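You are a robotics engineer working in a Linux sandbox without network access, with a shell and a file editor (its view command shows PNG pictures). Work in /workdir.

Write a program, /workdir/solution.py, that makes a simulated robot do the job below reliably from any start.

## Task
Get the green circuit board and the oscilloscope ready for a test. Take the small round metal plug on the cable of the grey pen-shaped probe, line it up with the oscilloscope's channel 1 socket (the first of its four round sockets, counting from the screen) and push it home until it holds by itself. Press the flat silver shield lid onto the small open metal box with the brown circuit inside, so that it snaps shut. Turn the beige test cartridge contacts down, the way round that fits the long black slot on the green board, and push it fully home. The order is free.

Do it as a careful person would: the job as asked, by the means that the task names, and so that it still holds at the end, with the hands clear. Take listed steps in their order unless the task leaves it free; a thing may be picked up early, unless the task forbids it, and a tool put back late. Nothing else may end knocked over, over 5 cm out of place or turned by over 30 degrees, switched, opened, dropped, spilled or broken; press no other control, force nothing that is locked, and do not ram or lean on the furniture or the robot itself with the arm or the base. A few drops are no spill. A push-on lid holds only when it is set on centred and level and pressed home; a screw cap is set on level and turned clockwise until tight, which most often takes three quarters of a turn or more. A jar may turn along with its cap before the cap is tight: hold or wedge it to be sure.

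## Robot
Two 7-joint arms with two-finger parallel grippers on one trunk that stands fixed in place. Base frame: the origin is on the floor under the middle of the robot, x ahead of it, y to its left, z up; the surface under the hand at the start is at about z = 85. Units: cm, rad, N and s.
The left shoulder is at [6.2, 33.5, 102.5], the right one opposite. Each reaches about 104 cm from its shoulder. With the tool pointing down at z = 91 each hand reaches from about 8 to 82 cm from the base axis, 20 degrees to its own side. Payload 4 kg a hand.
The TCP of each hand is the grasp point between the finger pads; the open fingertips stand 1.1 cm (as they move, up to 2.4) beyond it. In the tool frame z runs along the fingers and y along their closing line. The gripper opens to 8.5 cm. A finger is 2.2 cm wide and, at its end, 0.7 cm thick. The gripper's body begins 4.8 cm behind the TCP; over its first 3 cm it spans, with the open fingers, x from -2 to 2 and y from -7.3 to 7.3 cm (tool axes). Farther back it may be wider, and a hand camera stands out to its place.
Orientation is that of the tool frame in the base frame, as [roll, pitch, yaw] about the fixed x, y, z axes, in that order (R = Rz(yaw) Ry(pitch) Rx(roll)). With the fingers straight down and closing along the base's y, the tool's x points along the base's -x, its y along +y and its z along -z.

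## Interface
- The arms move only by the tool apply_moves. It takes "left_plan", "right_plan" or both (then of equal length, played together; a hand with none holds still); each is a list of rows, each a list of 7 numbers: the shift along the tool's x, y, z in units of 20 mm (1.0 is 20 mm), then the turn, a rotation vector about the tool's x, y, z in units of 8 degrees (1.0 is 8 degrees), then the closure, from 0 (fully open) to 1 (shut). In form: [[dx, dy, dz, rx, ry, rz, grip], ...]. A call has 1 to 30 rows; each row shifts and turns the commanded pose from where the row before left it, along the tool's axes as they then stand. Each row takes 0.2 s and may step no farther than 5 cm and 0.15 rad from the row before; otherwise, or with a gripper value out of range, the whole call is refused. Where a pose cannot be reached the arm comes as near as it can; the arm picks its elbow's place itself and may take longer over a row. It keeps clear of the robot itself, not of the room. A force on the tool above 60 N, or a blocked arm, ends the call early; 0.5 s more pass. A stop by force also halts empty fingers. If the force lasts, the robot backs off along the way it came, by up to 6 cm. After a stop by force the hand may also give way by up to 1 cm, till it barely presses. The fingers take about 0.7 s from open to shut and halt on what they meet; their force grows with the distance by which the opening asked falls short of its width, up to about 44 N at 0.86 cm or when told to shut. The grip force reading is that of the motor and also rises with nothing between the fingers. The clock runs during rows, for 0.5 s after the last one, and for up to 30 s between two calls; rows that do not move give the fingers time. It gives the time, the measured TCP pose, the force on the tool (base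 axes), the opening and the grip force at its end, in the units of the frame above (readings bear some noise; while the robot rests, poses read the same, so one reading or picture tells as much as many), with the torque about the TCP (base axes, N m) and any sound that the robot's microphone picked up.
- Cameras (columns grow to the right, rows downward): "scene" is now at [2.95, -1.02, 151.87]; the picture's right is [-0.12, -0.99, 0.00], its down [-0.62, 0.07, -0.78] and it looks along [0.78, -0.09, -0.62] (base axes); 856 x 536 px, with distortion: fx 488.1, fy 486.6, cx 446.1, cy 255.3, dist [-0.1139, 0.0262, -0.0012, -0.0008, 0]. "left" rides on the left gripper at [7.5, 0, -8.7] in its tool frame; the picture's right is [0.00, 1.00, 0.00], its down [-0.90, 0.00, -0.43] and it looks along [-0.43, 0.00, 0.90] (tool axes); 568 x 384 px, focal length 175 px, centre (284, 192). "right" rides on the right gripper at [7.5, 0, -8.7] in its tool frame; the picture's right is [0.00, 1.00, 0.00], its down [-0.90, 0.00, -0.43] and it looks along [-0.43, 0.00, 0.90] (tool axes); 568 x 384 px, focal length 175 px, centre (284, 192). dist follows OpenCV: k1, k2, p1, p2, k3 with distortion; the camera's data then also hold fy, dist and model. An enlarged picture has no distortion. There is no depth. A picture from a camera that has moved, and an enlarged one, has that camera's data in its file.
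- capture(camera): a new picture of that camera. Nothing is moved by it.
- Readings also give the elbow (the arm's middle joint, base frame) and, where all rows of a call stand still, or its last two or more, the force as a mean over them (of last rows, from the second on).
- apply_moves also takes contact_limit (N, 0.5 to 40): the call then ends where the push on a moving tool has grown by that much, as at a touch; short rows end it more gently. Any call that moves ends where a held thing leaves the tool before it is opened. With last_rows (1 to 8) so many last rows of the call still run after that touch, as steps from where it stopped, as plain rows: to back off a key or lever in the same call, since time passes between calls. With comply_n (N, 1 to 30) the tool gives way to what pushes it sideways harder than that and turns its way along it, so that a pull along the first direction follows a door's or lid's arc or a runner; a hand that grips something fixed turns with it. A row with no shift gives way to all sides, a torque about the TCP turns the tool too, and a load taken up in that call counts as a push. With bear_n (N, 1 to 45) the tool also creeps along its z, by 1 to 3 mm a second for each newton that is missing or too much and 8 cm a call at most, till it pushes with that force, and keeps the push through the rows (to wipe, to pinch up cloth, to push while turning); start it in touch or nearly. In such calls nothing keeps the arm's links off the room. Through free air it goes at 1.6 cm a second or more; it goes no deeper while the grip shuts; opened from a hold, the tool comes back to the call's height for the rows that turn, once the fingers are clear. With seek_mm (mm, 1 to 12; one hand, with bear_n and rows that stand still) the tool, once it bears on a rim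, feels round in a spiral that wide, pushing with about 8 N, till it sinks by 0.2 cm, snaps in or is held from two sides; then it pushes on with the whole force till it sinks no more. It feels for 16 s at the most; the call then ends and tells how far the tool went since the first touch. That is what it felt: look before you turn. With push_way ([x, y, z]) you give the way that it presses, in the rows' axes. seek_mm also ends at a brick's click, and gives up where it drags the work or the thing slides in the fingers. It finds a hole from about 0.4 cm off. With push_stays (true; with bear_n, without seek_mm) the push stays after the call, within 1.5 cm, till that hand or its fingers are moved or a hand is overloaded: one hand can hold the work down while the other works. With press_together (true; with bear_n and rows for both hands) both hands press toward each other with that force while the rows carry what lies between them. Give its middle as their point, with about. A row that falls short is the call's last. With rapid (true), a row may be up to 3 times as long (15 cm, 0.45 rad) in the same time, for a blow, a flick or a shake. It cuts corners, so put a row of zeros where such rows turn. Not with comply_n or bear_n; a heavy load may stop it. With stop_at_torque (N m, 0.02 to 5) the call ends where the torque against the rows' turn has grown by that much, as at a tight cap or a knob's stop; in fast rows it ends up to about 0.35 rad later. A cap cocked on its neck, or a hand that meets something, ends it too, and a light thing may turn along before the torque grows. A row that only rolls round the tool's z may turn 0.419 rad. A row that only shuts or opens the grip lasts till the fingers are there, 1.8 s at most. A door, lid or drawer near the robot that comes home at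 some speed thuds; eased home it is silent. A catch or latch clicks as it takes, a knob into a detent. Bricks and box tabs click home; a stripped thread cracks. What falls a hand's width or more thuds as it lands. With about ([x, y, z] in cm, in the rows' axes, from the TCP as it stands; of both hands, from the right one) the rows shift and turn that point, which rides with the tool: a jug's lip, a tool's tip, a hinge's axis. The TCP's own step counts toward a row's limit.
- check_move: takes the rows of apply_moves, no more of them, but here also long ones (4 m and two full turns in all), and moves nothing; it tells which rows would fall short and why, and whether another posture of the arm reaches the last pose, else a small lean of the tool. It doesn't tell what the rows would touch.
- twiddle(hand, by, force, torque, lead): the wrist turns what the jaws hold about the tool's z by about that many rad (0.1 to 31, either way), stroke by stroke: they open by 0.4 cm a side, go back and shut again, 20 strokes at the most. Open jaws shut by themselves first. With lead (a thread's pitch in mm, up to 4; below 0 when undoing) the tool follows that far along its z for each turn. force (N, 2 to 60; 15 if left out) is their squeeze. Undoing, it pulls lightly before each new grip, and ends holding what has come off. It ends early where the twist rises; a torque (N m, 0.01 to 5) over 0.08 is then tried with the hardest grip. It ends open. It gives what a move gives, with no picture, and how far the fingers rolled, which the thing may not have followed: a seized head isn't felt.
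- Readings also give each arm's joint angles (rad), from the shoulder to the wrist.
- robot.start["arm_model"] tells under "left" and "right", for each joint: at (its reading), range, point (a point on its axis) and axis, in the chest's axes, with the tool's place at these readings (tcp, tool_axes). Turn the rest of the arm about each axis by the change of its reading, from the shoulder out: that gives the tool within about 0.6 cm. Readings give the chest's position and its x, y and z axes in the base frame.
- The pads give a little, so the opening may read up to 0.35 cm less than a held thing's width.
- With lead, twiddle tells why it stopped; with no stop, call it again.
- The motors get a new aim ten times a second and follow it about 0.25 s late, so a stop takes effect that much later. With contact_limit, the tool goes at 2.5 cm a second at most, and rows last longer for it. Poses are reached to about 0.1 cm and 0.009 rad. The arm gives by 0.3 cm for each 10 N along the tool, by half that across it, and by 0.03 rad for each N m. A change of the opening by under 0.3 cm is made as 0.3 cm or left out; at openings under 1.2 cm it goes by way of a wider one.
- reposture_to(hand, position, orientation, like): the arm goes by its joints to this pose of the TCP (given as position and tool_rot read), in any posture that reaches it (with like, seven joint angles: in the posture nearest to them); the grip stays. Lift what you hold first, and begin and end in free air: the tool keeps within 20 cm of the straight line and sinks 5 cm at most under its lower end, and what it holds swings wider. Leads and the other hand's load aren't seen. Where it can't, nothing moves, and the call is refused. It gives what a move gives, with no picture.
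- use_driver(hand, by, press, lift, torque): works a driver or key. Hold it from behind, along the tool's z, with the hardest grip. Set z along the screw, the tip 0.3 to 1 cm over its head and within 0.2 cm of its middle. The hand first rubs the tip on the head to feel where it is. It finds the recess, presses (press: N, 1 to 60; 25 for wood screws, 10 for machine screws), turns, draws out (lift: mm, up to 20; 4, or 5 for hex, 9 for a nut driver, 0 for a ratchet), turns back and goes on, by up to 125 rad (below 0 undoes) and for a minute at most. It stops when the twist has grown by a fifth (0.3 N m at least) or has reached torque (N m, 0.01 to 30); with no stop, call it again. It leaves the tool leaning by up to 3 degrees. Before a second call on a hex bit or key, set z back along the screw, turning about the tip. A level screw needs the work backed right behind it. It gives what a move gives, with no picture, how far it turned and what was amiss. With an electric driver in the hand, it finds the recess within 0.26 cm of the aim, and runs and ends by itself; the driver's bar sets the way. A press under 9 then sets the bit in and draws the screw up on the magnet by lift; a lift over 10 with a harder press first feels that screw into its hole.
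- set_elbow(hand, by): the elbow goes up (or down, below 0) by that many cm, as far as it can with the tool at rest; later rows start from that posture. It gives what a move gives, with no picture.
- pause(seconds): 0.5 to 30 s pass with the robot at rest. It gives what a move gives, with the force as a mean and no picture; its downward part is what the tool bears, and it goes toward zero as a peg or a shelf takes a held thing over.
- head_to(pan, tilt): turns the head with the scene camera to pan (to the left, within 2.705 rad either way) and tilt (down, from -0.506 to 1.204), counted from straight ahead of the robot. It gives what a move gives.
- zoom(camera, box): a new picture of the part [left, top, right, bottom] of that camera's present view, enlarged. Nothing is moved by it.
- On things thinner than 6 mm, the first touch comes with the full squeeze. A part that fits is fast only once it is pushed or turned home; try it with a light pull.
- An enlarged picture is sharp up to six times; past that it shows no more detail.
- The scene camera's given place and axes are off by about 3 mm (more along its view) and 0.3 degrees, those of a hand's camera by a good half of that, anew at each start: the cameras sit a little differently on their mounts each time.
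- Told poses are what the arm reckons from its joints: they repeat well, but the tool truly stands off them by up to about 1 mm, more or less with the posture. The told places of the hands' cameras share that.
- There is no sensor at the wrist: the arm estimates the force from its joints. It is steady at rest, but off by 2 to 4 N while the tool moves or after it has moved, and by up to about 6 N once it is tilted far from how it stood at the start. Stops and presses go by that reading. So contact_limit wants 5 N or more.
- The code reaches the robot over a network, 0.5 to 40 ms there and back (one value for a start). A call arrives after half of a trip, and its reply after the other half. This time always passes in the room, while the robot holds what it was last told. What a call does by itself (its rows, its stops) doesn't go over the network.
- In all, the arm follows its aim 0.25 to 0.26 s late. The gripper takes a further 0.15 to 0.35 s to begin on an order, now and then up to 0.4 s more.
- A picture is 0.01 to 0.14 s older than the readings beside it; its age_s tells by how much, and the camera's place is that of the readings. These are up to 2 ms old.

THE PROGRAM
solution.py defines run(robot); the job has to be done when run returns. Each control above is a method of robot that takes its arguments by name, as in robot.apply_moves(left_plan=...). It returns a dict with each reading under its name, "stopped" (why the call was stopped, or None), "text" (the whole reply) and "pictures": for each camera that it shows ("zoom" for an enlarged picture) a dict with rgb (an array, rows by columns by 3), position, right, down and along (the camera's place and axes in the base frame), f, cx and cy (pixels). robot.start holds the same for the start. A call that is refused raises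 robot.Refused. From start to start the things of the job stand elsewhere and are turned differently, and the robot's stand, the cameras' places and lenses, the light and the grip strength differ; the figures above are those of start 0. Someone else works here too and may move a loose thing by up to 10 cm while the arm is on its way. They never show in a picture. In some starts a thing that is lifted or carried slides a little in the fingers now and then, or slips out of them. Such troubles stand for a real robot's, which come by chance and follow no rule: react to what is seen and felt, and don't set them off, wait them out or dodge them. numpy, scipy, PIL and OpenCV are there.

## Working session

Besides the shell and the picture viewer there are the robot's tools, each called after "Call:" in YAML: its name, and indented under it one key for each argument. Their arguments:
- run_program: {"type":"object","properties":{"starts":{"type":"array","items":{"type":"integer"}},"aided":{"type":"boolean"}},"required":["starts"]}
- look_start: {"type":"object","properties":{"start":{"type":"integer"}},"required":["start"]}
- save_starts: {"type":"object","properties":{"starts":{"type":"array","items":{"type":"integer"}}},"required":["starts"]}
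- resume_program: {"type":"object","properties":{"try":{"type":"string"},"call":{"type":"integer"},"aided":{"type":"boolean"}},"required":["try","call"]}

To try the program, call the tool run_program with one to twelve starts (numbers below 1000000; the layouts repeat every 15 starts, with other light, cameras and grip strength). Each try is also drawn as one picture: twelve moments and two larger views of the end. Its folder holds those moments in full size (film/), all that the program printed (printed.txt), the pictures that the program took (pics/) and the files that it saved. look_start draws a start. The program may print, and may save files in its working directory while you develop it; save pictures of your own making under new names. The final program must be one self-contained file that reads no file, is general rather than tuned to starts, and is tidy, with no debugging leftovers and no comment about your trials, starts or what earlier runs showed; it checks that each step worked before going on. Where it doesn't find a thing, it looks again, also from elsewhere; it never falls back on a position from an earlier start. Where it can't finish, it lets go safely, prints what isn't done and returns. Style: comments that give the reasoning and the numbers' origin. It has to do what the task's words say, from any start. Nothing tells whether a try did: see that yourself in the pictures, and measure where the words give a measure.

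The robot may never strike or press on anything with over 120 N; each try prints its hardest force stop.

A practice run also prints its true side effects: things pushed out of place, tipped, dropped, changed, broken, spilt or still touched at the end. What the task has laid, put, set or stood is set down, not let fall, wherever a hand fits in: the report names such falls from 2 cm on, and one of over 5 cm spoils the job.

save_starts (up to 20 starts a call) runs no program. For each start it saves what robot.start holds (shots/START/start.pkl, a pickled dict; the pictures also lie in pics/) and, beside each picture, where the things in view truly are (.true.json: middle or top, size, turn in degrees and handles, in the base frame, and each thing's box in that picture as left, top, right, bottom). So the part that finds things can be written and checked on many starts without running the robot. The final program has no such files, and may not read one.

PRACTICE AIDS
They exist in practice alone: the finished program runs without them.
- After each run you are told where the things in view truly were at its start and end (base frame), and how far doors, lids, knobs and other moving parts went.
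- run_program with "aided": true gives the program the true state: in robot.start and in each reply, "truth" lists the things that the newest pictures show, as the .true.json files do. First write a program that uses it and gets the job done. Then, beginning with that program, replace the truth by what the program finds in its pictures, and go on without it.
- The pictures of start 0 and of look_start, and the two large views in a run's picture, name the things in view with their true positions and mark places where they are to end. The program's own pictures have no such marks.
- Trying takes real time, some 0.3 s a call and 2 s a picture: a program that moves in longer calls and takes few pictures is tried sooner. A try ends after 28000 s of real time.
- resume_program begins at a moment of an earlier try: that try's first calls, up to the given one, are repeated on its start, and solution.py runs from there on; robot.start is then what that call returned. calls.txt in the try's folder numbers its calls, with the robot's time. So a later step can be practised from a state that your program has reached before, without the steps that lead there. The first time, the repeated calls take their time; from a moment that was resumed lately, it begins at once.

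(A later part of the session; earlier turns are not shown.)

```bash
cd /workdir && cat dev/p2_vision.py
```

```text
# ---------------------------------------------------------------------------
# Measuring: a part's edges are fitted to a picture
# ---------------------------------------------------------------------------
# An edge is a list of short pieces. A piece holds its middle, half its run, the
# side on which its colour mix is higher, that mix of red, green and blue, and
# whether it is a thin bright line instead of a step. ANY takes whatever contrast.

LIGHT, DARK = np.full(3, 1 / 3), np.full(3, -1 / 3)
RED, BLUE, WARM, GREEN, ANY = (1, 0, 0), (0, 0, 1), (1, 0, -1), (-1, 1, 0), (0, 0, 0)


def edge(start, end, higher, mix, thin=False, piece=0.4):
    start, end = np.array(start, float), np.array(end, float)
    count = max(1, round(norm(end - start) / piece))
    half = (end - start) / count / 2
    return [[*(start + (2 * i + 1) * half), *half, *higher, *mix, thin] for i in range(count)]


def rectangle(centre, size, sign, mix, thin=False, corner=0.2):
    """A level rectangle without its corners; sign 1 where the inside is higher."""
    pieces = []
    for out, along in ((X, Y), (-X, Y), (Y, X), (-Y, X)):
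        middle = np.array(centre) + out * np.r_[size, 0] / 2
        run = along * (np.r_[size, 0] / 2 - corner)
        pieces += edge(middle - run, middle + run, -sign * out, mix, thin)
    return pieces


def circle(centre, radius, sign, mix, thin=False, plane=(X, Y), angles=range(0, 360, 45)):
    pieces = []
    for angle in np.radians(angles):
        out = np.cos(angle) * plane[0] + np.sin(angle) * plane[1]
        along = np.cos(angle) * plane[1] - np.sin(angle) * plane[0]
        pieces.append([*(centre + radius * out), *(0.15 * radius * along), *(-sign * out), *mix, thin])
    return pieces


def rod(eye, start, end, radius, sign, mix, facing=(), taper=0.0, piece=0.4):
    """The two outlines of a round rod, or those whose normals lean every way of `facing`."""
    along = (end - start) / norm(end - start)
    toward = np.cross(np.cross(along, eye - start), along)
    cosine = min(radius / norm(toward), 1)
    toward /= norm(toward)
    pieces = []
    for side in (1, -1):
        out = cosine * toward + side * np.sqrt(1 - cosine ** 2) * np.cross(along, toward)
        if all(out @ way > 0 for way in facing):
            pieces += edge(start + radius * out, end + (radius - taper) * out, -sign * out, mix, piece=piece)
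    return pieces


def block(eye, size, radius, sign, mix):
    """The outline of a block whose edges are rounded, so each is a quarter of a rod."""
    core = np.array(size) / 2 - radius
    pieces = []
    for along in (X, Y, Z):
        first = np.roll(along, 1)
        for facing in itertools.product((first, -first), (np.roll(first, 1), -np.roll(first, 1))):
            middle = sum(facing) * core
            pieces += rod(eye, middle - along * core, middle + along * core, radius, sign, mix, facing)
    return pieces


def trace(view, pose, pieces, reach):
    """Look across each piece, up to `reach` cm, for its edge.

    Gives the pieces' normals in the picture, the places found and their contrast.
    """
    middles = carried(pose, pieces[:, :3])
    at = view.pixels(middles)
    run = view.pixels(carried(pose, pieces[:, :3] + pieces[:, 3:6])) - at
    higher = view.pixels(carried(pose, pieces[:, :3] + 0.01 * pieces[:, 6:9])) - at
    normal = run[:, ::-1] * [1, -1] / norm(run, axis=1, keepdims=True)
    normal *= np.sign((normal * higher).sum(1, keepdims=True))
    reach = max(reach * view.f / view.depth(middles).mean(), 2.0)
    across = np.arange(-int(2 * reach) - 10, int(2 * reach) + 11) / 2
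    grid = (at[:, None, None] + across[:, None, None] * normal[:, None, None]
            + np.linspace(-1, 1, 9)[:, None] * run[:, None, None])
    colours = np.stack([map_coordinates(view.rgb[..., c], grid.T[::-1], order=1, mode="nearest").T.mean(2)
                        for c in range(3)], -1)
    slope = 2 * gaussian_filter1d(colours, 2.0, axis=1, order=1)
    crest = -5 * gaussian_filter1d(colours, 2.5, axis=1, order=2)
    mix = pieces[:, None, 9:12]
    answer = (np.where(pieces[:, 12, None, None] > 0, crest, slope) * mix).sum(2)
    answer = np.where(mix.any(2), answer, norm(slope, axis=2) / 1.7)
    peaks = (answer >= np.roll(answer, 1, 1)) & (answer > np.roll(answer, -1, 1)) & (abs(across) <= reach)
    best = np.where(peaks, answer * (1 - 0.6 * (across / reach) ** 2), -1).argmax(1).clip(1, len(across) - 2)
    rows = np.arange(len(pieces))
    before, top, after = (answer[rows, best + i] for i in (-1, 0, 1))
    offset = across[best] + 0.25 * (before - after) / np.minimum(before - 2 * top + after, -1e-6)
    found = peaks[rows, best] & (top > 1.5) & view.holds(at, 5)   # 1.5 grey levels a pixel tops the grain
    return normal[found], (at + offset[:, None] * normal)[found], found


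def fit(view, outline, guess, slack, reach=0.3, frame=None):
    """The pose that lays a part's edges on the picture's, and the share that match.

    `outline` gives the edges that show from a place in the part's own frame.
    `slack` tells how far the guess may be off along and about each of its own
    axes, or those of `frame`.
    """
    frame = guess if frame is None else frame
    local = inv(frame) @ guess

    def moved(change):
        return frame @ shift(change[:3]) @ turn(change[3:]) @ local

    def misses(change):
        points = carried(moved(change), pieces[found, :3])
        return ((view.pixels(points) - seen) * normal).sum(1) * view.depth(points) / view.f

    def costs(change):
        # Wrong edges count ever less the farther off they are.
        errors = misses(change) / (reach / 2.5)
        return np.r_[errors / np.sqrt(1 + errors ** 2), 0.3 * change / slack]

    change = np.zeros(6)
    for reach in np.geomspace(reach, 0.04, 5):
        pieces = np.array(outline(carried(inv(moved(change)), place(view.pose))), float)
        normal, seen, found = trace(view, moved(change), pieces, reach)
        change = least_squares(costs, change, x_scale=[1, 1, 1, 20, 20, 20], method="lm").x
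    return moved(change), np.sum(abs(misses(change)) < 0.03) / len(pieces)


# The parts' edges. All sizes were measured from close pictures of the parts.

def finger_edges(eye):
    """The open pads against the bench, in the tool's frame."""
    pieces = []
    for side in (Y, -Y):
        face = side * OPEN / 2
        pieces += edge(face + (-1.11, 0, -2.4), face + (-1.11, 0, 0.4), -X, RED)
        pieces += edge(face + (-0.6, 0, 1.14), face + (0.6, 0, 1.14), Z, RED, piece=0.2)
        for corner, out, mix in (((1.0, 0, 0.92), Z, WARM), ((-1.11, 0, -2.59), -Z, RED)):
            pieces += edge(face + corner + 0.05 * side, face + corner + 0.45 * side, out, mix, piece=0.1)
    return pieces


def lid_edges(eye):
    """From the middle of the top face, x along the length; two holes tell its ends apart."""
    return (rectangle((0, 0, 0), (7.36, 5.62), 1, RED)
            + circle((1.19, -1.8, 0), 0.2, -1, RED) + circle((0, 1.8, 0), 0.2, -1, RED))


def box_edges(eye):
    """From the middle of the bright rim, x toward the lime connector."""
    return rectangle((0, 0, 0), (7.11, 5.37), 1, LIGHT, thin=True)


def cartridge_edges(eye):
    """From the middle of the body, x away from the contacts, z out of the label."""
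    pieces = block(eye, (5.8, 7.2, 1.4), 0.22, 1, ANY)
    if eye[2] > 3:   # the label's face shows
        pieces += rectangle((0.81, 0, 0.7), (1.38, 5.18), -1, LIGHT)
        pieces += rectangle((-1.5, 0, 0.7), (2.0, 6.0), 1, BLUE)
    return pieces


def slot_edges(eye):
    """From the middle of the mouth, y along it, x away from the gold edge.

    A chip's dot and end, a hole and two wires beside it tell how far off it is.
    """
    pieces = (circle((-2.165, 1.327, -1.06), 0.157, 1, LIGHT) + circle((1.817, 0, -1.47), 0.296, -1, LIGHT)
              + edge((-2.4, -2.515, -1.06), (-1.5, -2.51, -1.06), -Y, GREEN, piece=0.3)
              + edge((3.11, -0.3, -1.35), (3.1, 0.6, -1.35), X, LIGHT, thin=True, piece=0.3)
              + edge((3.555, 0.05, -1.35), (3.53, 0.95, -1.35), X, LIGHT, thin=True, piece=0.3))
    for side in (X, -X):
        pieces += edge(0.44 * side - 2.2 * Y, 0.44 * side + 2.2 * Y, side, GREEN)
    for end in (Y, -Y):   # the ears with their brass eyelets, unless the housing hides them
        if 2.2 - eye @ end < 0.4 * eye[2]:
            rim = 2.99 * end - (1.53 if eye @ end > 3 else 0.65) * Z
            pieces += circle(2.678 * end - 0.65 * Z, 0.166, 1, RED, thin=True)
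            pieces += edge(rim - 0.3 * X, rim + 0.3 * X, end, GREEN, piece=0.2)
    return pieces


def socket_edges(eye):
    """From the mouth of socket 1, x into the panel: insulators, tubes and coloured rings."""
    pieces = []
    for mouth in np.arange(4)[:, None] * (0, -3.4, 0.046):
        pieces += circle(mouth, 0.23, 1, LIGHT, plane=(Y, Z))
        pieces += rod(eye, mouth + 0.1 * X, mouth + 0.9 * X, 0.483, 1, ANY)
        pieces += circle(mouth + 1.55 * X, 0.854, 1, ANY, plane=(Y, Z), angles=range(0, 181, 20))
    return pieces


def plug_edges(eye):
    """From the middle of the dark body, x toward the metal barrel with its groove.

    The pads hide the body's sides. The sleeve's taper tells how far off the plug is.
    """
    return (rod(eye, 1.5 * X, 2.9 * X, 0.71, 1, ANY)
            + circle(2.97 * X, 0.71, 1, ANY, plane=(Y, Z), angles=range(30, 151, 15))
            + circle(1.656 * X, 0.71, 1, DARK, thin=True, plane=(Y, Z), angles=range(45, 136, 15))
            + edge((1.345, -0.6, 0.7), (1.345, 0.6, 0.7), X, LIGHT)
            + rod(eye, -1.7 * X, -2.5 * X, 0.348, 1, DARK, taper=0.125, piece=0.2))


# ---------------------------------------------------------------------------
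# Finding: a part's coloured patches are searched for in the bench's plane
# ---------------------------------------------------------------------------

def colour(hue=(0, 360), saturation=(0, 1), value=(0, 1), wanted=True):
    """A test on an HSV picture. The ranges leave room for light and colour cast."""
    def test(hsv):
        inside = (hsv[..., 0] - hue[0]) % 360 <= hue[1] - hue[0]
        for channel, (low, high) in ((1, saturation), (2, value)):
            inside &= (low <= hsv[..., channel]) & (hsv[..., channel] <= high)
        return (inside == wanted).astype(np.float32)
    return test


def border(size, height, test):
    """Four patches just outside a level rectangle."""
    x, y = np.array(size) / 2 + 0.3
    return [(test, (side * x, 0, height), (0.5, size[1])) for side in (1, -1)] + [
        (test, (0, side * y, height), (size[0], 0.5)) for side in (1, -1)]


def search(views, part, centre, reach, step, yaws, passed=()):
    """The best pose of a part that rests on the bench, and its score.

    The score is the geometric mean of how much of each patch has its colour, so
    a thing has to show them all. Places in `passed` are left out.
    """
    radius = int(max(norm(np.abs(at[:2]) + np.array(size) / 2) for _, at, size in part.patches) / step) + 1
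    near = step * np.stack(np.mgrid[-radius:radius + 1, -radius:radius + 1], -1)
    counts = (np.array(reach) / step).astype(int) + radius
    cells = np.array(centre)[:2] + step * np.stack(np.mgrid[-counts[0]:counts[0] + 1, -counts[1]:counts[1] + 1], -1)
    maps = []
    for test, at, _ in part.patches:
        points = np.dstack([cells, np.full(cells.shape[:2], part.height + at[2])])
        shown = count = 0
        for view in views:
            pixels = view.pixels(points).astype(np.float32)
            blur = 0.4 * step * view.f / (view.pose[2, 3] - part.height + 5)
            mask = cv2.GaussianBlur(test(view.hsv), (0, 0), blur)
            shown = shown + view.holds(pixels) * cv2.remap(mask, pixels, None, cv2.INTER_LINEAR)
            count = count + view.holds(pixels)
        maps.append((shown / np.maximum(count, 1)).astype(np.float32))
    cells = cells[radius:-radius, radius:-radius]
    allowed = np.all([norm(cells - spot[:2], axis=2) > 3 for spot in passed], axis=0)
    best = (-1, None)
    for yaw in yaws:
        local = near @ turn(yaw * Z)[:2, :2]
        score = 0
        for shown, (_, at, size) in zip(maps, part.patches):
            patch = np.clip((np.array(size) / 2 - abs(local - at[:2])) / step + 0.5, 0, 1).prod(2)
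            share = cv2.matchTemplate(shown, (patch / patch.sum()).astype(np.float32), cv2.TM_CCORR)
            score = score + np.log(np.maximum(share, 0.01)) / len(maps)
        score = np.exp(score) * allowed
        cell = np.unravel_index(score.argmax(), score.shape)
        if score[cell] > best[0]:
            best = (score[cell], shift(cells[cell], part.height) @ turn(yaw * Z))
    return best[::-1]


def locate(views, part, centre, reach, passed=()):
    """Search coarsely at every heading, then finely; None if nothing looks like the part."""
    pose, _ = search(views, part, centre, reach, 0.3, range(0, 360, 10), passed)
    pose, score = search(views, part, place(pose), (0.8, 0.8), 0.1, heading(pose[:, 0]) + np.arange(-10, 11, 2))
    return pose if score >= part.least else None


class Part:
    def __init__(self, name, edges, height, least, patches):
        self.name, self.edges = name, edges
        self.height = height     # of its frame when it rests on the bench
        self.least = least       # the lowest score of its patches that counts as found
        self.patches = patches   # colour test, middle, size


GREY, NOT_GREY = (colour(saturation=(0, 0.27), value=(0.3, 1), wanted=w) for w in (True, False))
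SLATE, NOT_SLATE = (colour(saturation=(0, 0.25), value=(0, 0.45), wanted=w) for w in (True, False))
BROWN, NOT_BROWN = (colour((10, 45), (0.6, 1), (0, 0.6), wanted=w) for w in (True, False))
LACQUER, NOT_LACQUER = (colour((130, 180), (0.25, 1), (0.25, 1), wanted=w) for w in (True, False))
BENCH = colour((15, 215), (0.3, 1))   # wood or mat
BLACK = colour(value=(0, 0.22))
BEIGE = colour((28, 60), (0.2, 0.47), (0.3, 1))
SCARLET = colour((-15, 12), (0.35, 1), (0.15, 1))
LIME = colour((60, 110), (0.35, 1), (0.15, 1))

LID = Part("lid", lid_edges, 85.6, 0.87, [(GREY, (0, 0, 0), (7.2, 5.5)), *border((7.4, 5.6), 0, NOT_GREY)])
BOX = Part("box", box_edges, 87.39, 0.62, [
    (BROWN, (0, 0, 0), (7.0, 5.2)), (LIME, (2.57, 0.45, -0.5), (0.45, 3.0)),
    (SCARLET, (-0.52, 1.78, -0.7), (0.7, 0.7)), *border((7.2, 5.4), 0, NOT_BROWN)])
CARTRIDGE = Part("cartridge", cartridge_edges, 85.9, 0.7, [
    (BEIGE, (2.2, 0, 0.7), (1.3, 7.0)), (BLACK, (0.8, 0, 0.7), (1.4, 5.2)),
    (GREY, (-1.5, 0, 0.7), (2.0, 6.0)), (colour((35, 170), (0.25, 1)), (-3.7, 0, 0.1), (1.1, 3.3))])
SLOT = Part("slot", slot_edges, 87.17, 0.68, [
    (NOT_LACQUER, (0, 0, -0.3), (0.9, 5.8)), (colour(value=(0, 0.5)), (0, 0, 0), (0.9, 4.4)),
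    (SLATE, (-2.1, 0, -1.05), (1.5, 5.0)), (colour((35, 65), (0.25, 0.7), (0.3, 1)), (-5.25, 0, -1.5), (1.1, 7.2)),
    (LACQUER, (-3.8, 0, -1.5), (1.6, 5.0)), (LACQUER, (2.6, 0.5, -1.5), (2.0, 4.0))])
SOCKET = Part("socket", socket_edges, 88.25, 0.48, [
    (colour((12, 35), (0.35, 1), (0.2, 1)), (1.4, 0, 0.6), (0.5, 1.2)), (SCARLET, (1.4, -6.8, 0.7), (0.5, 1.2)),
    (colour((70, 130), (0.2, 1)), (1.4, -10.2, 0.7), (0.5, 1.2)),
    (BLACK, (1.2, 4, 4.5), (1.0, 6.0)), (GREY, (1.2, -5, 2.2), (0.8, 10.0))])
PLUG = Part("plug", plug_edges, 85.73, 0.86, [
    (SLATE, (0, 0, 0.6), (2.7, 1.4)), (colour(saturation=(0, 0.35), value=(0.3, 1)), (2.2, 0, 0.5), (1.4, 1.3)),
    (colour(value=(0, 0.3)), (-2.0, 0, 0), (1.2, 0.5)), (BENCH, (3.6, 0, 0.5), (0.7, 1.4)),
    *[(BENCH, (x, side * y, z), (length, 0.4))
      for side in (1, -1) for x, y, z, length in ((1.5, 1.2, 0.6, 3.0), (-3.8, 0.55, -0.3, 1.6))]])
```

```bash
cd /workdir && sed -n 1,420p dev/p3_job.py
```

```text
# ---------------------------------------------------------------------------
# The job
# ---------------------------------------------------------------------------

CLEAR = 104.0                              # a height of the TCP that clears all things in mid bench
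RESTING = (1, 1, 0.3, 0.2, 0.2, 10)        # slack of a part on the bench: it lies level
HELD = (0.5, 0.02, 0.5, 0.06, 0.5, 0.06)   # and of a held one: it slides in the pads' plane
MATCH = 0.62                               # a true fit matches more of the edges than this

LID_SEAT = shift(0, 0, 0.45)   # the lid's top as it meets the box, from the rim
CARD_TIP = shift(-4.5, 0, 0)   # in the cartridge's frame
UPRIGHT = axes(Z, -X)          # in the slot's frame; the label says "to the gold edge"
PLUG_TIP = shift(2.97, 0, 0)


def squared(grip):
    """A part's pose in the tool as the jaws force it: centred, and flat against the pads."""
    normal = grip[:3, abs(grip[1, :3]).argmax()]
    rotation = turn(np.degrees(np.cross(normal, Y)) * np.sign(normal[1])) @ shift(-place(grip)) @ grip
    return shift(place(grip) * (1, 0, 1)) @ rotation


def level(pose, height):
    return shift(*place(pose)[:2], height) @ turn(heading(pose[:, 0]) * Z)


class Push:
    """A held part on its way home along `way`; at `target` it meets the mouth."""

    def __init__(self, hand, target, way, home):
        self.hand, self.target, self.way, self.home = hand, target, way, home
        self.unloaded = hand.force
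        hand.rig.snapped = False

    @property
    def depth(self):
        return (place(self.hand.pose @ self.hand.grip) - place(self.target)) @ self.way

    @property
    def force(self):
        return (self.unloaded - self.hand.force) @ self.way

    def press(self, force):
        """Push on up to a force or a snap. The arm gives 1 cm for about 20 N."""
        for _ in range(12):
            missing = force - self.force
            if self.hand.rig.snapped or missing < 1.5 or self.depth > self.home + 0.6:
                break
            if self.hand.push_to(shift(self.way * np.clip(missing / 20, 0.15, 0.4)) @ self.hand.aim):
                break

    def ease(self):
        """Take the push off, so that the hand does not lurch when it lets go."""
        for _ in range(3):
            if self.force > 4:
                self.hand.push_to(shift(-self.way * self.force / 25) @ self.hand.aim, 0.4)

    def seek(self):
        """Feel round on the rim for the mouth."""
        self.ease()
        way = self.hand.pose[:3, :3].T @ self.way
        self.hand.play(self.hand.rest(2), bear_n=12, seek_mm=3, push_way=way.tolist())
        self.hand.aim = self.hand.pose

    def rock(self, tip, angle):
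        """Tip the part about its front end, the one way in which the pads do not square it."""
        pivot = shift(carried(self.hand.grip, place(tip)))
        self.hand.push_to(self.hand.aim @ pivot @ turn(angle * Y) @ inv(pivot), 0.2)

    def withdraw(self):
        """Back out step by step, for the catch may still take as the push comes off."""
        self.ease()
        for _ in range(8):
            if not self.hand.rig.snapped and self.depth > -1.2:
                self.hand.push_to(shift(-0.5 * self.way) @ self.hand.aim, 0.5)


class Job:
    def __init__(self, robot):
        self.rig = Rig(robot)
        self.left, self.right = self.rig.left, self.rig.right
        self.places = {}   # the latest pose of each part that has been found
        self.tiles = []    # the head's latest pictures of the bench

    # -- moving ------------------------------------------------------------

    def go(self, hand, goal, step=4.0, **options):
        stopped = hand.move(goal, step, **options)
        if stopped:
            raise Trouble(stopped)
        if norm(place(hand.pose) - place(goal)) > 0.7:
            raise Trouble(f"the {hand.name} hand cannot reach {place(goal).round()}")

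    @staticmethod
    def raised(hand, pose, height=CLEAR):
        """Drawn back along the fingers and up to a height, and in where the arm is too short."""
        way = Z - pose[:3, 2]
        pose = shift(way / way[2] * max(height - pose[2, 3], 0)) @ pose
        inward = (hand.shoulder - place(pose)) * (1, 1, 0)
        return shift(inward / norm(inward) * max(hand.stretch(pose) - ARM + 1.5, 0) * 1.3) @ pose

    def travel(self, hand, goal):
        """Go to a pose; if it is far, over the top of the things between.

        A load goes no higher than it has to, so that a fall does it no harm.
        """
        if norm(place(goal)[:2] - place(hand.aim)[:2]) > 14:
            height = CLEAR if hand.load is None else max(goal[2, 3], hand.aim[2, 3])
            for pose in (hand.aim, goal):
                if pose[2, 3] < height - 1:
                    self.go(hand, self.raised(hand, pose, height))
        self.go(hand, goal, 3.0)

    def park(self, hand):
        """Out of the head's view and of the other hand's way; a load stays over the bench."""
        goal = shift(28, 55 * hand.side, 115) @ tool(30 * hand.side, 10)
        if hand.load:
            goal = shift(40, 36 * hand.side, hand.aim[2, 3]) @ shift(-place(hand.aim)) @ hand.aim
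        if norm(place(hand.pose) - place(goal)) > 1:
            self.travel(hand, goal)

    def lift_off(self, hand):
        """Rise straight up. After a lasting push the first move only takes the load off."""
        height = hand.pose[2, 3] + 2.5
        for _ in range(4):
            if hand.pose[2, 3] < height - 0.5:
                hand.aim = hand.pose
                hand.move(shift(0, 0, 2.5) @ hand.aim, 0.8)

    # -- looking -----------------------------------------------------------

    def calibrate(self, hand):
        """Find where the camera sits on its mount from how it sees its own fingers."""
        slack = (0.3, 0.3, 0.3, 0.01, 0.01, 0.01)
        for x, y in ((38, 35), (34, 25), (36, 45)):   # over the bare front of the bench
            self.go(hand, shift(x, y * hand.side, 112) @ tool(0, 35))
            view = hand.look_at(finger_edges, hand.pose, 1.2)
            fingers, _ = fit(view, finger_edges, hand.pose, slack, 0.6)
            fingers, match = fit(view, finger_edges, fingers, slack, 0.3)
            if match > 0.8:
                hand.camera = inv(fingers) @ view.pose
                return

    def survey(self):
        """Picture the whole bench with the head, in six overlapping tiles."""
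        for hand in (self.left, self.right):
            self.park(hand)
        ways = [turn(pan * Z) @ turn(tilt * Y) for tilt, side in ((38, 1), (54, -1))
                for pan in (-34 * side, 0, 34 * side)]
        self.tiles = [self.rig.look(self.rig.head_place + 100 * way[:3, 0], 46) for way in ways]

    def whereabouts(self, part, passed=()):
        """Where a part was last seen; the head's pictures tell it to about 1 cm."""
        for again in (False, True):
            if part not in self.places:
                if again or not self.tiles:
                    self.survey()
                pose = locate(self.tiles, part, (64, 0), (32, 75), passed)
                if pose is not None:
                    self.places[part] = pose
        if part not in self.places:
            raise Trouble(f"the {part.name} is nowhere to be seen")
        return self.places[part]

    def measure(self, hand, part, guess):
        """A resting part's exact pose from a close picture, or None."""
        view = hand.look_at(part.edges, guess, 1.0)
        guesses = [guess, guess @ turn(180 * Z)] if part is LID else [guess]
        pose, match = max((fit(view, part.edges, g, RESTING) for g in guesses), key=lambda f: f[1])
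        if match < MATCH or abs(pose[2, 3] - part.height) > 0.6:
            return None
        self.places[part] = level(pose, pose[2, 3])
        return self.places[part]

    def inspect(self, hand, part, vantage):
        """Bring a hand to `vantage(pose)` over a part and measure the part from there.

        The part may have been moved meanwhile, so the hand first searches round
        the place and follows; failing that, the head looks over the bench anew.
        """
        passed = []
        for attempt in range(6):
            guess = self.whereabouts(part, passed)
            self.travel(hand, vantage(guess) @ shift(0, 0.7 * (attempt % 3), -0.7 * (attempt % 3)))
            seen = locate([hand.look([place(guess)], 13)], part, place(guess), (11, 11))
            if seen is not None and norm(place(seen) - place(guess)) > 1.8:
                self.places[part] = seen
                continue
            pose = None if seen is None else self.measure(hand, part, seen)
            if pose is not None:
                return pose
            if seen is None or attempt % 2:
                passed = [place(guess)] if attempt % 2 and not passed else []
                del self.places[part]
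                self.tiles = []
        raise Trouble(f"the {part.name} cannot be made out")

    def check_grip(self, hand):
        """Measure how the held part lies in the fingers; its weight may have drawn it down."""
        part, grip = hand.load, squared(hand.grip)
        view = hand.look_at(part.edges, hand.pose @ grip, 1.3)
        down = hand.pose[2, :3] * (-1, 0, -1)
        down /= max(norm(down), 0.1)

        def best(changes):
            # Of two fits that match alike, the one nearer to the known grip is likelier.
            fits = [fit(view, part.edges, hand.pose @ change @ grip, HELD, frame=hand.pose) for change in changes]
            return max(fits, key=lambda f: f[1] - 0.04 * norm(place(f[0]) - place(hand.pose @ grip)))

        slides = [shift(slide * down) for slide in (0, 0.35, 0.7, 1.05)]
        pose, match = best(slides)
        if match < MATCH + 0.1:   # a push or the cable may also have shoved or turned it
            pose, match = best(slides + [shift(x, 0, z) @ turn(angle * Y) for x in (-0.6, 0, 0.6)
                                         for z in (-0.6, 0, 0.6) for angle in range(-24, 25, 8)])
        if match < MATCH - 0.15:
            raise Trouble(f"the {part.name} does not show in the {hand.name} hand")
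        hand.grip = inv(hand.pose) @ pose

    # -- taking and letting go ---------------------------------------------

    def seize(self, hand, part, pose, width, opening):
        """Shut the fingers toward `opening`; they must stop at the part's `width`."""
        hand.open_to(opening)
        if abs(hand.reading("opening") - width) > 0.35:   # what the pads may give
            raise Trouble(f"the {hand.name} hand missed the {part.name}")
        hand.load, hand.taken, hand.width = part, hand.pose, width
        hand.grip = squared(inv(hand.pose) @ pose)

    def pick(self, hand, part, grasp, width, gap, opening):
        """Take a part from the bench; `grasp(pose)` gives the tool's pose for it.

        The parts are low, so the open fingers feel for the bench and then rise by
        as much as their tips will swing down in shutting.
        """
        hand.open_to(width + gap)
        pose = self.inspect(hand, part, lambda pose: grasp(pose) @ shift(-2, 0, -8))
        self.go(hand, grasp(pose) @ shift(0, 0, -3.5), 2.0)
        pose = self.measure(hand, part, pose)
        if pose is None:
            raise Trouble(f"the {part.name} is no longer under the hand")
        self.go(hand, shift(0, 0, 1.6) @ grasp(pose), 1.0)
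        self.go(hand, shift(0, 0, 0.2) @ grasp(pose), 0.4, contact_limit=8)
        swing = (fingertips(width) - fingertips(width + gap)) * -hand.pose[2, 2]
        hand.move(shift(0, 0, -swing - 0.8) @ grasp(pose), 0.12, contact_limit=5)
        self.go(hand, shift(0, 0, swing + 0.1) @ hand.aim, 0.2)
        self.seize(hand, part, pose, width, opening)
        self.go(hand, shift(0, 0, 1.0) @ hand.aim, 0.8)

    def release(self, hand, back=5):
        """Open a little wider than the part and draw back along the fingers."""
        hand.open_to(min(hand.width + (0.6 if hand.width > 7 else 1.6), OPEN))
        hand.load, hand.aim = None, hand.pose
        hand.move(hand.aim @ shift(0, 0, -back), 1.0)

    def lay_back(self, hand):
        """Set the load down on the bench under the place where it was taken."""
        with contextlib.suppress(Trouble):
            self.travel(hand, shift(0, 0, 3) @ hand.taken)
        hand.move(shift(0, 0, TABLE - hand.aim[2, 3]) @ hand.aim, 0.5, contact_limit=5)
        self.release(hand)

    # -- pushing home ------------------------------------------------------

    def line_up(self, hand, target, way):
        """Bring the held part to 0.3 cm short of `target`.

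        Several short moves one way let the aim make up for the joints' friction.
        """
        self.go(hand, shift(-1.8 * way) @ target @ inv(hand.grip), 1.5)
        self.check_grip(hand)
        for gap in (1.1, 0.6, 0.3):
            self.go(hand, shift(-gap * way) @ target @ inv(hand.grip), 0.3)

    def insert(self, hand, mouth, way, tip, home, probe):
        """Push the held part's `tip` into a mouth till it snaps, `home` cm in.

        A push of `probe` N takes it well in, unless it sits on the rim.
        """
        self.line_up(hand, mouth @ inv(tip), way)
        push = Push(hand, mouth @ inv(tip), way, home)
        push.press(probe)
        if not self.rig.snapped:
            self.check_grip(hand)
            astray = norm(np.cross(carried(hand.pose @ hand.grip, place(tip)) - place(mouth), way))
            if push.depth < 0.3 and astray < 0.3:
                push.seek()
        for angle in (0, 2.5, -5, 7.5, -10):   # the catch only takes a part that stands straight
            if not self.rig.snapped and push.depth > 0.3:
                push.rock(tip, angle)
                push.press(30)
        self.finish(hand, push)

    def finish(self, hand, push):
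        """Let go of a part that has snapped home, and see that it stays."""
        part = hand.load
        push.withdraw()
        if not self.rig.snapped:
            raise Trouble(f"the {part.name} did not snap home")
        pose = hand.pose @ hand.grip
        self.release(hand, 3)
        _, match = fit(hand.look_at(part.edges, pose, 1.3), part.edges, pose, (0.3, 0.3, 0.3, 1, 1, 1), 0.5)
        if not self.rig.snapped or match < MATCH - 0.2:
            raise Trouble(f"the {part.name} does not stay")

    # -- the lid -----------------------------------------------------------

    def lid_grasp(self, lid):
        """Fingers down over its two short edges, their tips 1 mm above the mat."""
        grasps = [lid @ shift(0, 0, fingertips(7.36) - 0.3) @ tool(yaw) for yaw in (90, -90)]
        return min(grasps, key=self.left.strain)

    def shut_lid(self):
        hand = self.left
        if hand.load is None:
            # Asked for 0.75 cm under its width, the jaws squeeze as hard as they can.
            self.pick(hand, LID, self.lid_grasp, 7.36, 1.1, 6.6)
            self.go(hand, shift(0, 0, 2.8) @ hand.aim, 1.5)
            self.check_grip(hand)

        def seat(box):
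            return hand.first_in_reach([box @ LID_SEAT @ turn(yaw * Z) for yaw in (0, 180)],
                                       lambda lid: lid @ inv(hand.grip))

        # Drawn back 7 cm, the lid leaves the camera a free view straight down into the box.
        box = self.inspect(hand, BOX, lambda box: shift(0, 0, 1.8) @ seat(box) @ inv(hand.grip) @ shift(-7, 0, 0))
        self.line_up(hand, seat(box), -Z)
        push = Push(hand, seat(box), -Z, 0.3)
        push.press(30)
        self.finish(hand, push)

    # -- the cartridge -----------------------------------------------------

    def cartridge_grasp(self, cartridge):
        """By its two narrow sides, leaning back 33 degrees: for reach, and to leave its top free."""
        return cartridge @ shift(-0.4, 0, 1.37) @ tool(0, 33)

    def hand_over(self):
        """Pass the cartridge to the right hand, over the bare front of the bench.

        That hand takes it by its faces, from the top, and leans along the slot no
        more than it has to for reach.
        """
        left, right = self.left, self.right
        seated = self.whereabouts(SLOT) @ UPRIGHT @ inv(CARD_TIP)
        grasps = [shift(1.6, 0, 0) @ axes(Y, -X) @ turn(lean * Y) for lean in sorted(range(-36, 16, 2), key=abs)]
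        grasp = right.first_in_reach(grasps, lambda grasp: seated @ grasp)
        meeting = shift(40, 4, 93) @ turn(-90 * Z) @ turn(-30 * Y) @ turn(-10 * X)
        right.open_to(3.5)
        self.travel(right, meeting @ shift(9, 0, 0) @ grasp)
        self.go(left, shift(0, 8, 0) @ meeting @ inv(left.grip), 3.0)
        self.check_grip(left)
        self.go(left, meeting @ inv(left.grip), 2.0)
        self.go(right, meeting @ shift(5, 0, 0) @ grasp, 1.5)
        self.check_grip(left)
        cartridge = left.pose @ left.grip
        self.go(right, cartridge @ shift(4.5, 0, 0) @ grasp, 1.5)
        self.go(right, cartridge @ grasp, 0.5, contact_limit=8)
        self.seize(right, CARTRIDGE, cartridge, 1.4, 0)
        self.release(left)
        self.check_grip(right)
        self.park(left)

    def slot_vantage(self, slot):
        """Drawn back along the slot till the camera sees all of it past the cartridge's corner."""
        hand = self.right
        above = shift(0, 0, 2.5) @ slot @ UPRIGHT @ inv(CARD_TIP)
        vantages = []
        for lean in range(0, -31, -3):
            swung = above @ inv(hand.grip) @ turn(lean * Y)
            eye = carried(inv(slot) @ swung, place(hand.camera))
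            corner = carried(inv(slot) @ swung @ hand.grip, (-2.9, 3.6, 0))
            hidden = corner[1] - (eye[1] - corner[1]) * corner[2] / (eye[2] - corner[2])
            vantages.append(shift(-(hidden + 3.5) * slot[:3, 1]) @ swung)
        return hand.first_in_reach(vantages)

    def seat_cartridge(self):
        left, right = self.left, self.right
        if right.load is None:
            if left.load is None:
                # Opened no wider than this, the fingers stay clear of the power supply beside it.
                self.pick(left, CARTRIDGE, self.cartridge_grasp, 7.2, 0.65, 0)
                self.go(left, shift(-4, -2, 3) @ left.aim, 2.0)
                self.check_grip(left)
            self.hand_over()
        slot = self.inspect(right, SLOT, self.slot_vantage)
        self.insert(right, slot @ UPRIGHT, -Z, CARD_TIP, 0.9, 22)

    # -- the plug ----------------------------------------------------------

    def plug_grasp(self, plug, lean):
        """By the dark body, from behind, the fingers' lower corners just off the bench."""
        tips = shift(0.8, 0, 1.1 * np.sin(np.radians(lean)) - 0.6)
        return plug @ tips @ tool(0, lean) @ shift(0, 0, -fingertips(1.48))

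    def hold_scope(self, socket):
        """Press on the oscilloscope's top: it slides at 11 N, and the plug needs 20."""
        hand = self.left
        top = hand.first_in_reach([socket @ shift(4.3, 6, 14.4) @ tool(-35, lean) @ shift(0, 0, -fingertips(0))
                                   for lean in range(40, 66, 2)])
        hand.open_to(0)
        self.travel(hand, shift(-8, 4, 6) @ top)
        self.go(hand, shift(0, 0, 2.5) @ top, 2.0)
        if not hand.move(shift(0, 0, -1.5) @ top, 0.4, contact_limit=6):
            raise Trouble("the left hand did not meet the oscilloscope's top")
        way = hand.pose[:3, :3].T @ (-Z - 0.1 * socket[:3, 0])
        hand.play(hand.rest(4), bear_n=30, push_way=way.tolist(), push_stays=True)

    def connect_plug(self):
        hand = self.right
        socket = self.whereabouts(SOCKET)
        if hand.load is None:
            # The least lean that reaches the socket keeps the hand highest over the board.
            pushed = socket @ shift(2.5, 0, 0) @ inv(PLUG_TIP)
            lean = hand.first_in_reach(range(40, 66), lambda lean: self.plug_grasp(pushed, lean))
            self.pick(hand, PLUG, lambda pose: self.plug_grasp(pose, lean), 1.48, 1.7, 0)
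            self.check_grip(hand)
            # The cable has to pass in front of the soldering iron that stands between.
            self.go(hand, shift(56, place(hand.aim)[1] + 6, 97) @ tool(0, lean))
```

```bash
cd /workdir && sed -n 420,900p dev/p3_job.py; cat dev/dbg.py; cat dev/sv.py; cat dev/mk.sh
```

```text
            self.go(hand, shift(56, place(hand.aim)[1] + 6, 97) @ tool(0, lean))
            self.go(hand, shift(55, place(socket)[1] - 26, 97) @ tool(0, lean))
            self.go(hand, shift(66, place(socket)[1] - 2, 98) @ tool(0, lean))
        socket = self.inspect(hand, SOCKET, lambda socket: socket @ shift(-5, 0, 5) @ inv(hand.grip @ PLUG_TIP))
        try:
            self.hold_scope(socket)
            self.go(hand, socket @ shift(-3, 0, 2) @ inv(hand.grip @ PLUG_TIP), 1.5)
            socket = self.measure(hand, SOCKET, socket)
            if socket is None:
                raise Trouble("the socket is no longer in front of the plug")
            self.insert(hand, socket, socket[:3, 0], PLUG_TIP, 1.25, 11)
        finally:
            self.lift_off(self.left)

    # -- the whole ---------------------------------------------------------

    def recover(self):
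        """After trouble: see what the hands still hold, and get the empty ones clear."""
        for hand in (self.left, self.right):
            hand.aim = hand.pose
            if hand.load:
                hand.play(hand.rest(3))   # empty jaws need a moment to run shut
                if abs(hand.reading("opening") - hand.width) > 0.35:
                    self.places[hand.load] = level(hand.pose @ hand.grip, hand.load.height)
                    self.tiles, hand.load = [], None
            if hand.load is None and hand.pose[2, 3] < CLEAR:
                hand.open_to(min(hand.reading("opening") + 0.6, OPEN))
                hand.move(hand.aim @ shift(0, 0, -5), 1.5)

    def attempt(self, step):
        for _ in range(5):
            try:
                step()
                return True
            except Trouble as trouble:
                print(f"Trouble: {trouble}.")
                self.recover()
        for hand in (self.left, self.right):
            if hand.load:
                self.lay_back(hand)
        return False


def run(robot):
    job = Job(robot)
    for hand in (job.left, job.right):
        job.calibrate(hand)
        job.park(hand)
    # The plug comes last, so that its cable never lies in the way.
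    steps = {"shutting the lid": job.shut_lid, "seating the cartridge": job.seat_cartridge,
             "connecting the plug": job.connect_plug}
    undone = [name for name, step in steps.items() if not job.attempt(step)]
    for hand in (job.left, job.right):
        hand.move(job.raised(hand, hand.aim), 2.0)
        hand.move(shift(-8, 0, 2) @ hand.aim)
    print("Not done: " + ", ".join(undone) + "." if undone else "All three steps are done.")

# ------------------------------------------------------------ development only
import pickle as _pk, traceback as _tb
np.set_printoptions(precision=2, suppress=True, linewidth=200)
_S = dict(n=0, rig=None, calls=0, fits=[], log=open('log.txt', 'w'))
def _six(p): return np.r_[place(p), turn_between(np.eye(4), p)]
def _p(*a, loud=False):
    t = '%5.1f' % (_S['rig'].readings['time'] if _S['rig'] else 0)
    print(t, *a, file=_S['log'], flush=True)
    if loud: _print(t, *a)
_print = print
def _say(*a): _p('#%d' % _S['calls'], *a, loud=True)
_call = Rig.call
def call(self, control, **a):
    _S['rig'] = self; _S['calls'] += 1
    r = _call(self, control, **a)
    extra = [l[:150] for l in r['text'].split('\n') if any(k in l for k in ('heard', 'reach', 'short', 'seek', 'sank', 'felt', 'slid')) and not l.startswith('stopped')]
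    if r['stopped'] or extra: _p('  call', _S['calls'], 'STOP' if r['stopped'] else '', (r['stopped'] or '')[:90], extra)
    return r
Rig.call = call
_zoom = Rig.zoom
def zoom(self, *a):
    _S['calls'] += 1
    return _zoom(self, *a)
Rig.zoom = zoom
_look = Hand.look
def look(self, points, margin):
    v = _look(self, points, margin); _S['n'] += 1; v.n = _S['n']; v.tcp = self.pose; v.hand = self.name; _S['fits'] = []; _S['view'] = v
    return v
Hand.look = look
def _keep(tag, **more):
    v = _S['view']
    _pk.dump(dict(rgb=v.rgb.astype(np.uint8), f=v.f, cx=v.centre[0], cy=v.centre[1], pose=v.pose, tcp=v.tcp, hand=v.hand, fits=_S['fits'], **more), open(f'v_{v.n:02d}_{tag}.pkl', 'wb'))
_fit = fit
def fit(view, outline, guess, slack, reach=0.3, frame=None):
    p, q = _fit(view, outline, guess, slack, reach, frame); _S['fits'].append((guess, p, q)); return p, q
_locate = locate
def locate(views, part, centre, reach, passed=()):
    p = _locate(views, part, centre, reach, passed)
    s = search(views, part, place(p), (.1, .1), .1, [heading(p[:, 0])])[1] if p is not None else 0
    _p('locate', part.name, 'head' if len(views) > 1 else f'v{views[0].n}', None if p is None else np.r_[place(p)[:2], heading(p[:, 0])], '%.2f' % s)
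    if len(views) == 1: _keep('wide_' + part.name, centre=centre)
    return p
def _wrap(cls, name):
    old = getattr(cls, name)
    def deco(f):
        setattr(cls, name, lambda self, *a, **k: f(old, self, *a, **k))
    return deco
@_wrap(Job, 'measure')
def _(old, self, hand, part, guess, *a):
    p = old(self, hand, part, guess, *a); _keep('at_' + part.name, result=p)
    _p('measure', part.name, f"v{_S['n']}", None if p is None else np.r_[place(p), heading(p[:, 0])], 'match', np.array([f[2] for f in _S['fits']])[:6])
    return p
@_wrap(Job, 'check_grip')
def _(old, self, hand):
    was = hand.grip
    try: old(self, hand)
    finally:
        _keep('held_' + hand.load.name + '_' + hand.name, old=was, grip=hand.grip)
        d = hand.grip @ inv(was); m = place(hand.grip) - place(was)
        _p('SLID' if norm(m) > .22 else 'grip', hand.name, hand.load.name, f"v{_S['n']}", m, turn_between(np.eye(4), d), 'match %.2f' % max(f[2] for f in _S['fits']), len(_S['fits']), 'open', hand.reading('opening'))
def _off(push):
    hand = push.hand; tip = {CARTRIDGE: CARD_TIP, PLUG: PLUG_TIP}.get(hand.load, np.eye(4))
    return _six(inv(push.target @ tip) @ hand.pose @ hand.grip @ tip)
@_wrap(Push, '__init__')
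def _(old, self, hand, *a):
    old(self, hand, *a); _S['push'] = self
    _p('lined up', hand.load.name, 'call', _S['calls'], _off(self), 'twist %.0f strain %.2f lean %.0f q7 %.0f' % (hand.swing_and_yaw(hand.pose)[2], hand.strain(hand.pose), norm(hand.swing_and_yaw(hand.pose)[0]), np.degrees(hand.reading('joint angles')[6])))
@_wrap(Hand, 'push_to')
def _(old, self, goal, step=.2, **o):
    r = old(self, goal, step, **o); push = _S.get('push')
    if push and push.hand is self and self.load: _p('   push d %.2f' % push.depth, _off(push), 'F', self.force - push.unloaded, 'left F', self.rig.left.force if self.load is PLUG else '')
    return r
@_wrap(Push, 'seek')
def _(old, self):
    _p('SEEK', self.hand.load.name); old(self); _p('   sought d %.2f' % self.depth, _off(self))
@_wrap(Job, 'finish')
def _(old, self, hand, push):
    name = hand.load.name; n = _S['n']
    try: old(self, hand, push)
    finally:
        _S['push'] = None
        if _S['n'] > n and _S['fits']:
            _keep('done_' + name); g, p, q = max(_S['fits'], key=lambda f: f[2])
            _p('DONE', name, 'call', _S['calls'], 'by sight moved', _six(inv(g) @ p), 'match %.2f' % q, 'at', place(p))
@_wrap(Job, 'calibrate')
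def _(old, self, hand):
    old(self, hand); _keep('fingers_' + hand.name); _p('camera', hand.name, place(hand.camera) - place(HAND_CAMERA), 'match %.2f' % _S['fits'][-1][2])
@_wrap(Job, 'seize')
def _(old, self, hand, part, pose, *a):
    try: old(self, hand, part, pose, *a)
    finally: _p('seize', part.name, 'call', _S['calls'], 'opening', hand.reading('opening'), 'grip', hand.reading('grip_force'), 'F', hand.force, 'tcp z %.2f' % hand.pose[2, 3], 'in tool', place(inv(hand.pose) @ pose))
def print(*a, **k):
    if 'file' in k: _print(*a, **k)
    else: _say(*[str(x)[:130] for x in a])
_run = run
def run(robot):
    try: _run(robot)
    except Exception: _print(_tb.format_exc()); _p(_tb.format_exc())
# show saved dev views with their best fit drawn: sv.py cols width files...
import sys
exec(open('/workdir/dev/lab.py').read())
PARTS={p.name:p for p in (LID,BOX,CARTRIDGE,SLOT,SOCKET,PLUG)}
def ld(f):
    d=pickle.load(open(f,'rb')); v=View(d,d['pose']); v.d=d; v.tcp=d['tcp']; return v
if __name__=='__main__':
    out=[]
    for f in sys.argv[3:]:
        v=ld(f); name=os.path.basename(f)[2:-4]; part=[p for n,p in PARTS.items() if n in name][0]
        if v.d['fits']:
            g,p,q=max(v.d['fits'],key=lambda f:f[2]); out.append((f.split('/')[-2]+' '+name+' %.2f'%q,draw(v,part.edges,p,2)))
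        else: out.append((f.split('/')[-2]+' '+name,v.rgb))
    mont(out,int(sys.argv[1]),int(sys.argv[2]))
#!/bin/sh
cd /workdir
if [ "$1" = final ]; then cat dev/p0_head.py dev/p1_core.py dev/p2_vision.py dev/p3_job.py > solution.py
else cat dev/p1_core.py dev/p2_vision.py dev/p3_job.py dev/dbg.py $@ > solution.py; fi
python3 -c "import ast;ast.parse(open('solution.py').read())" && wc -l solution.py
```

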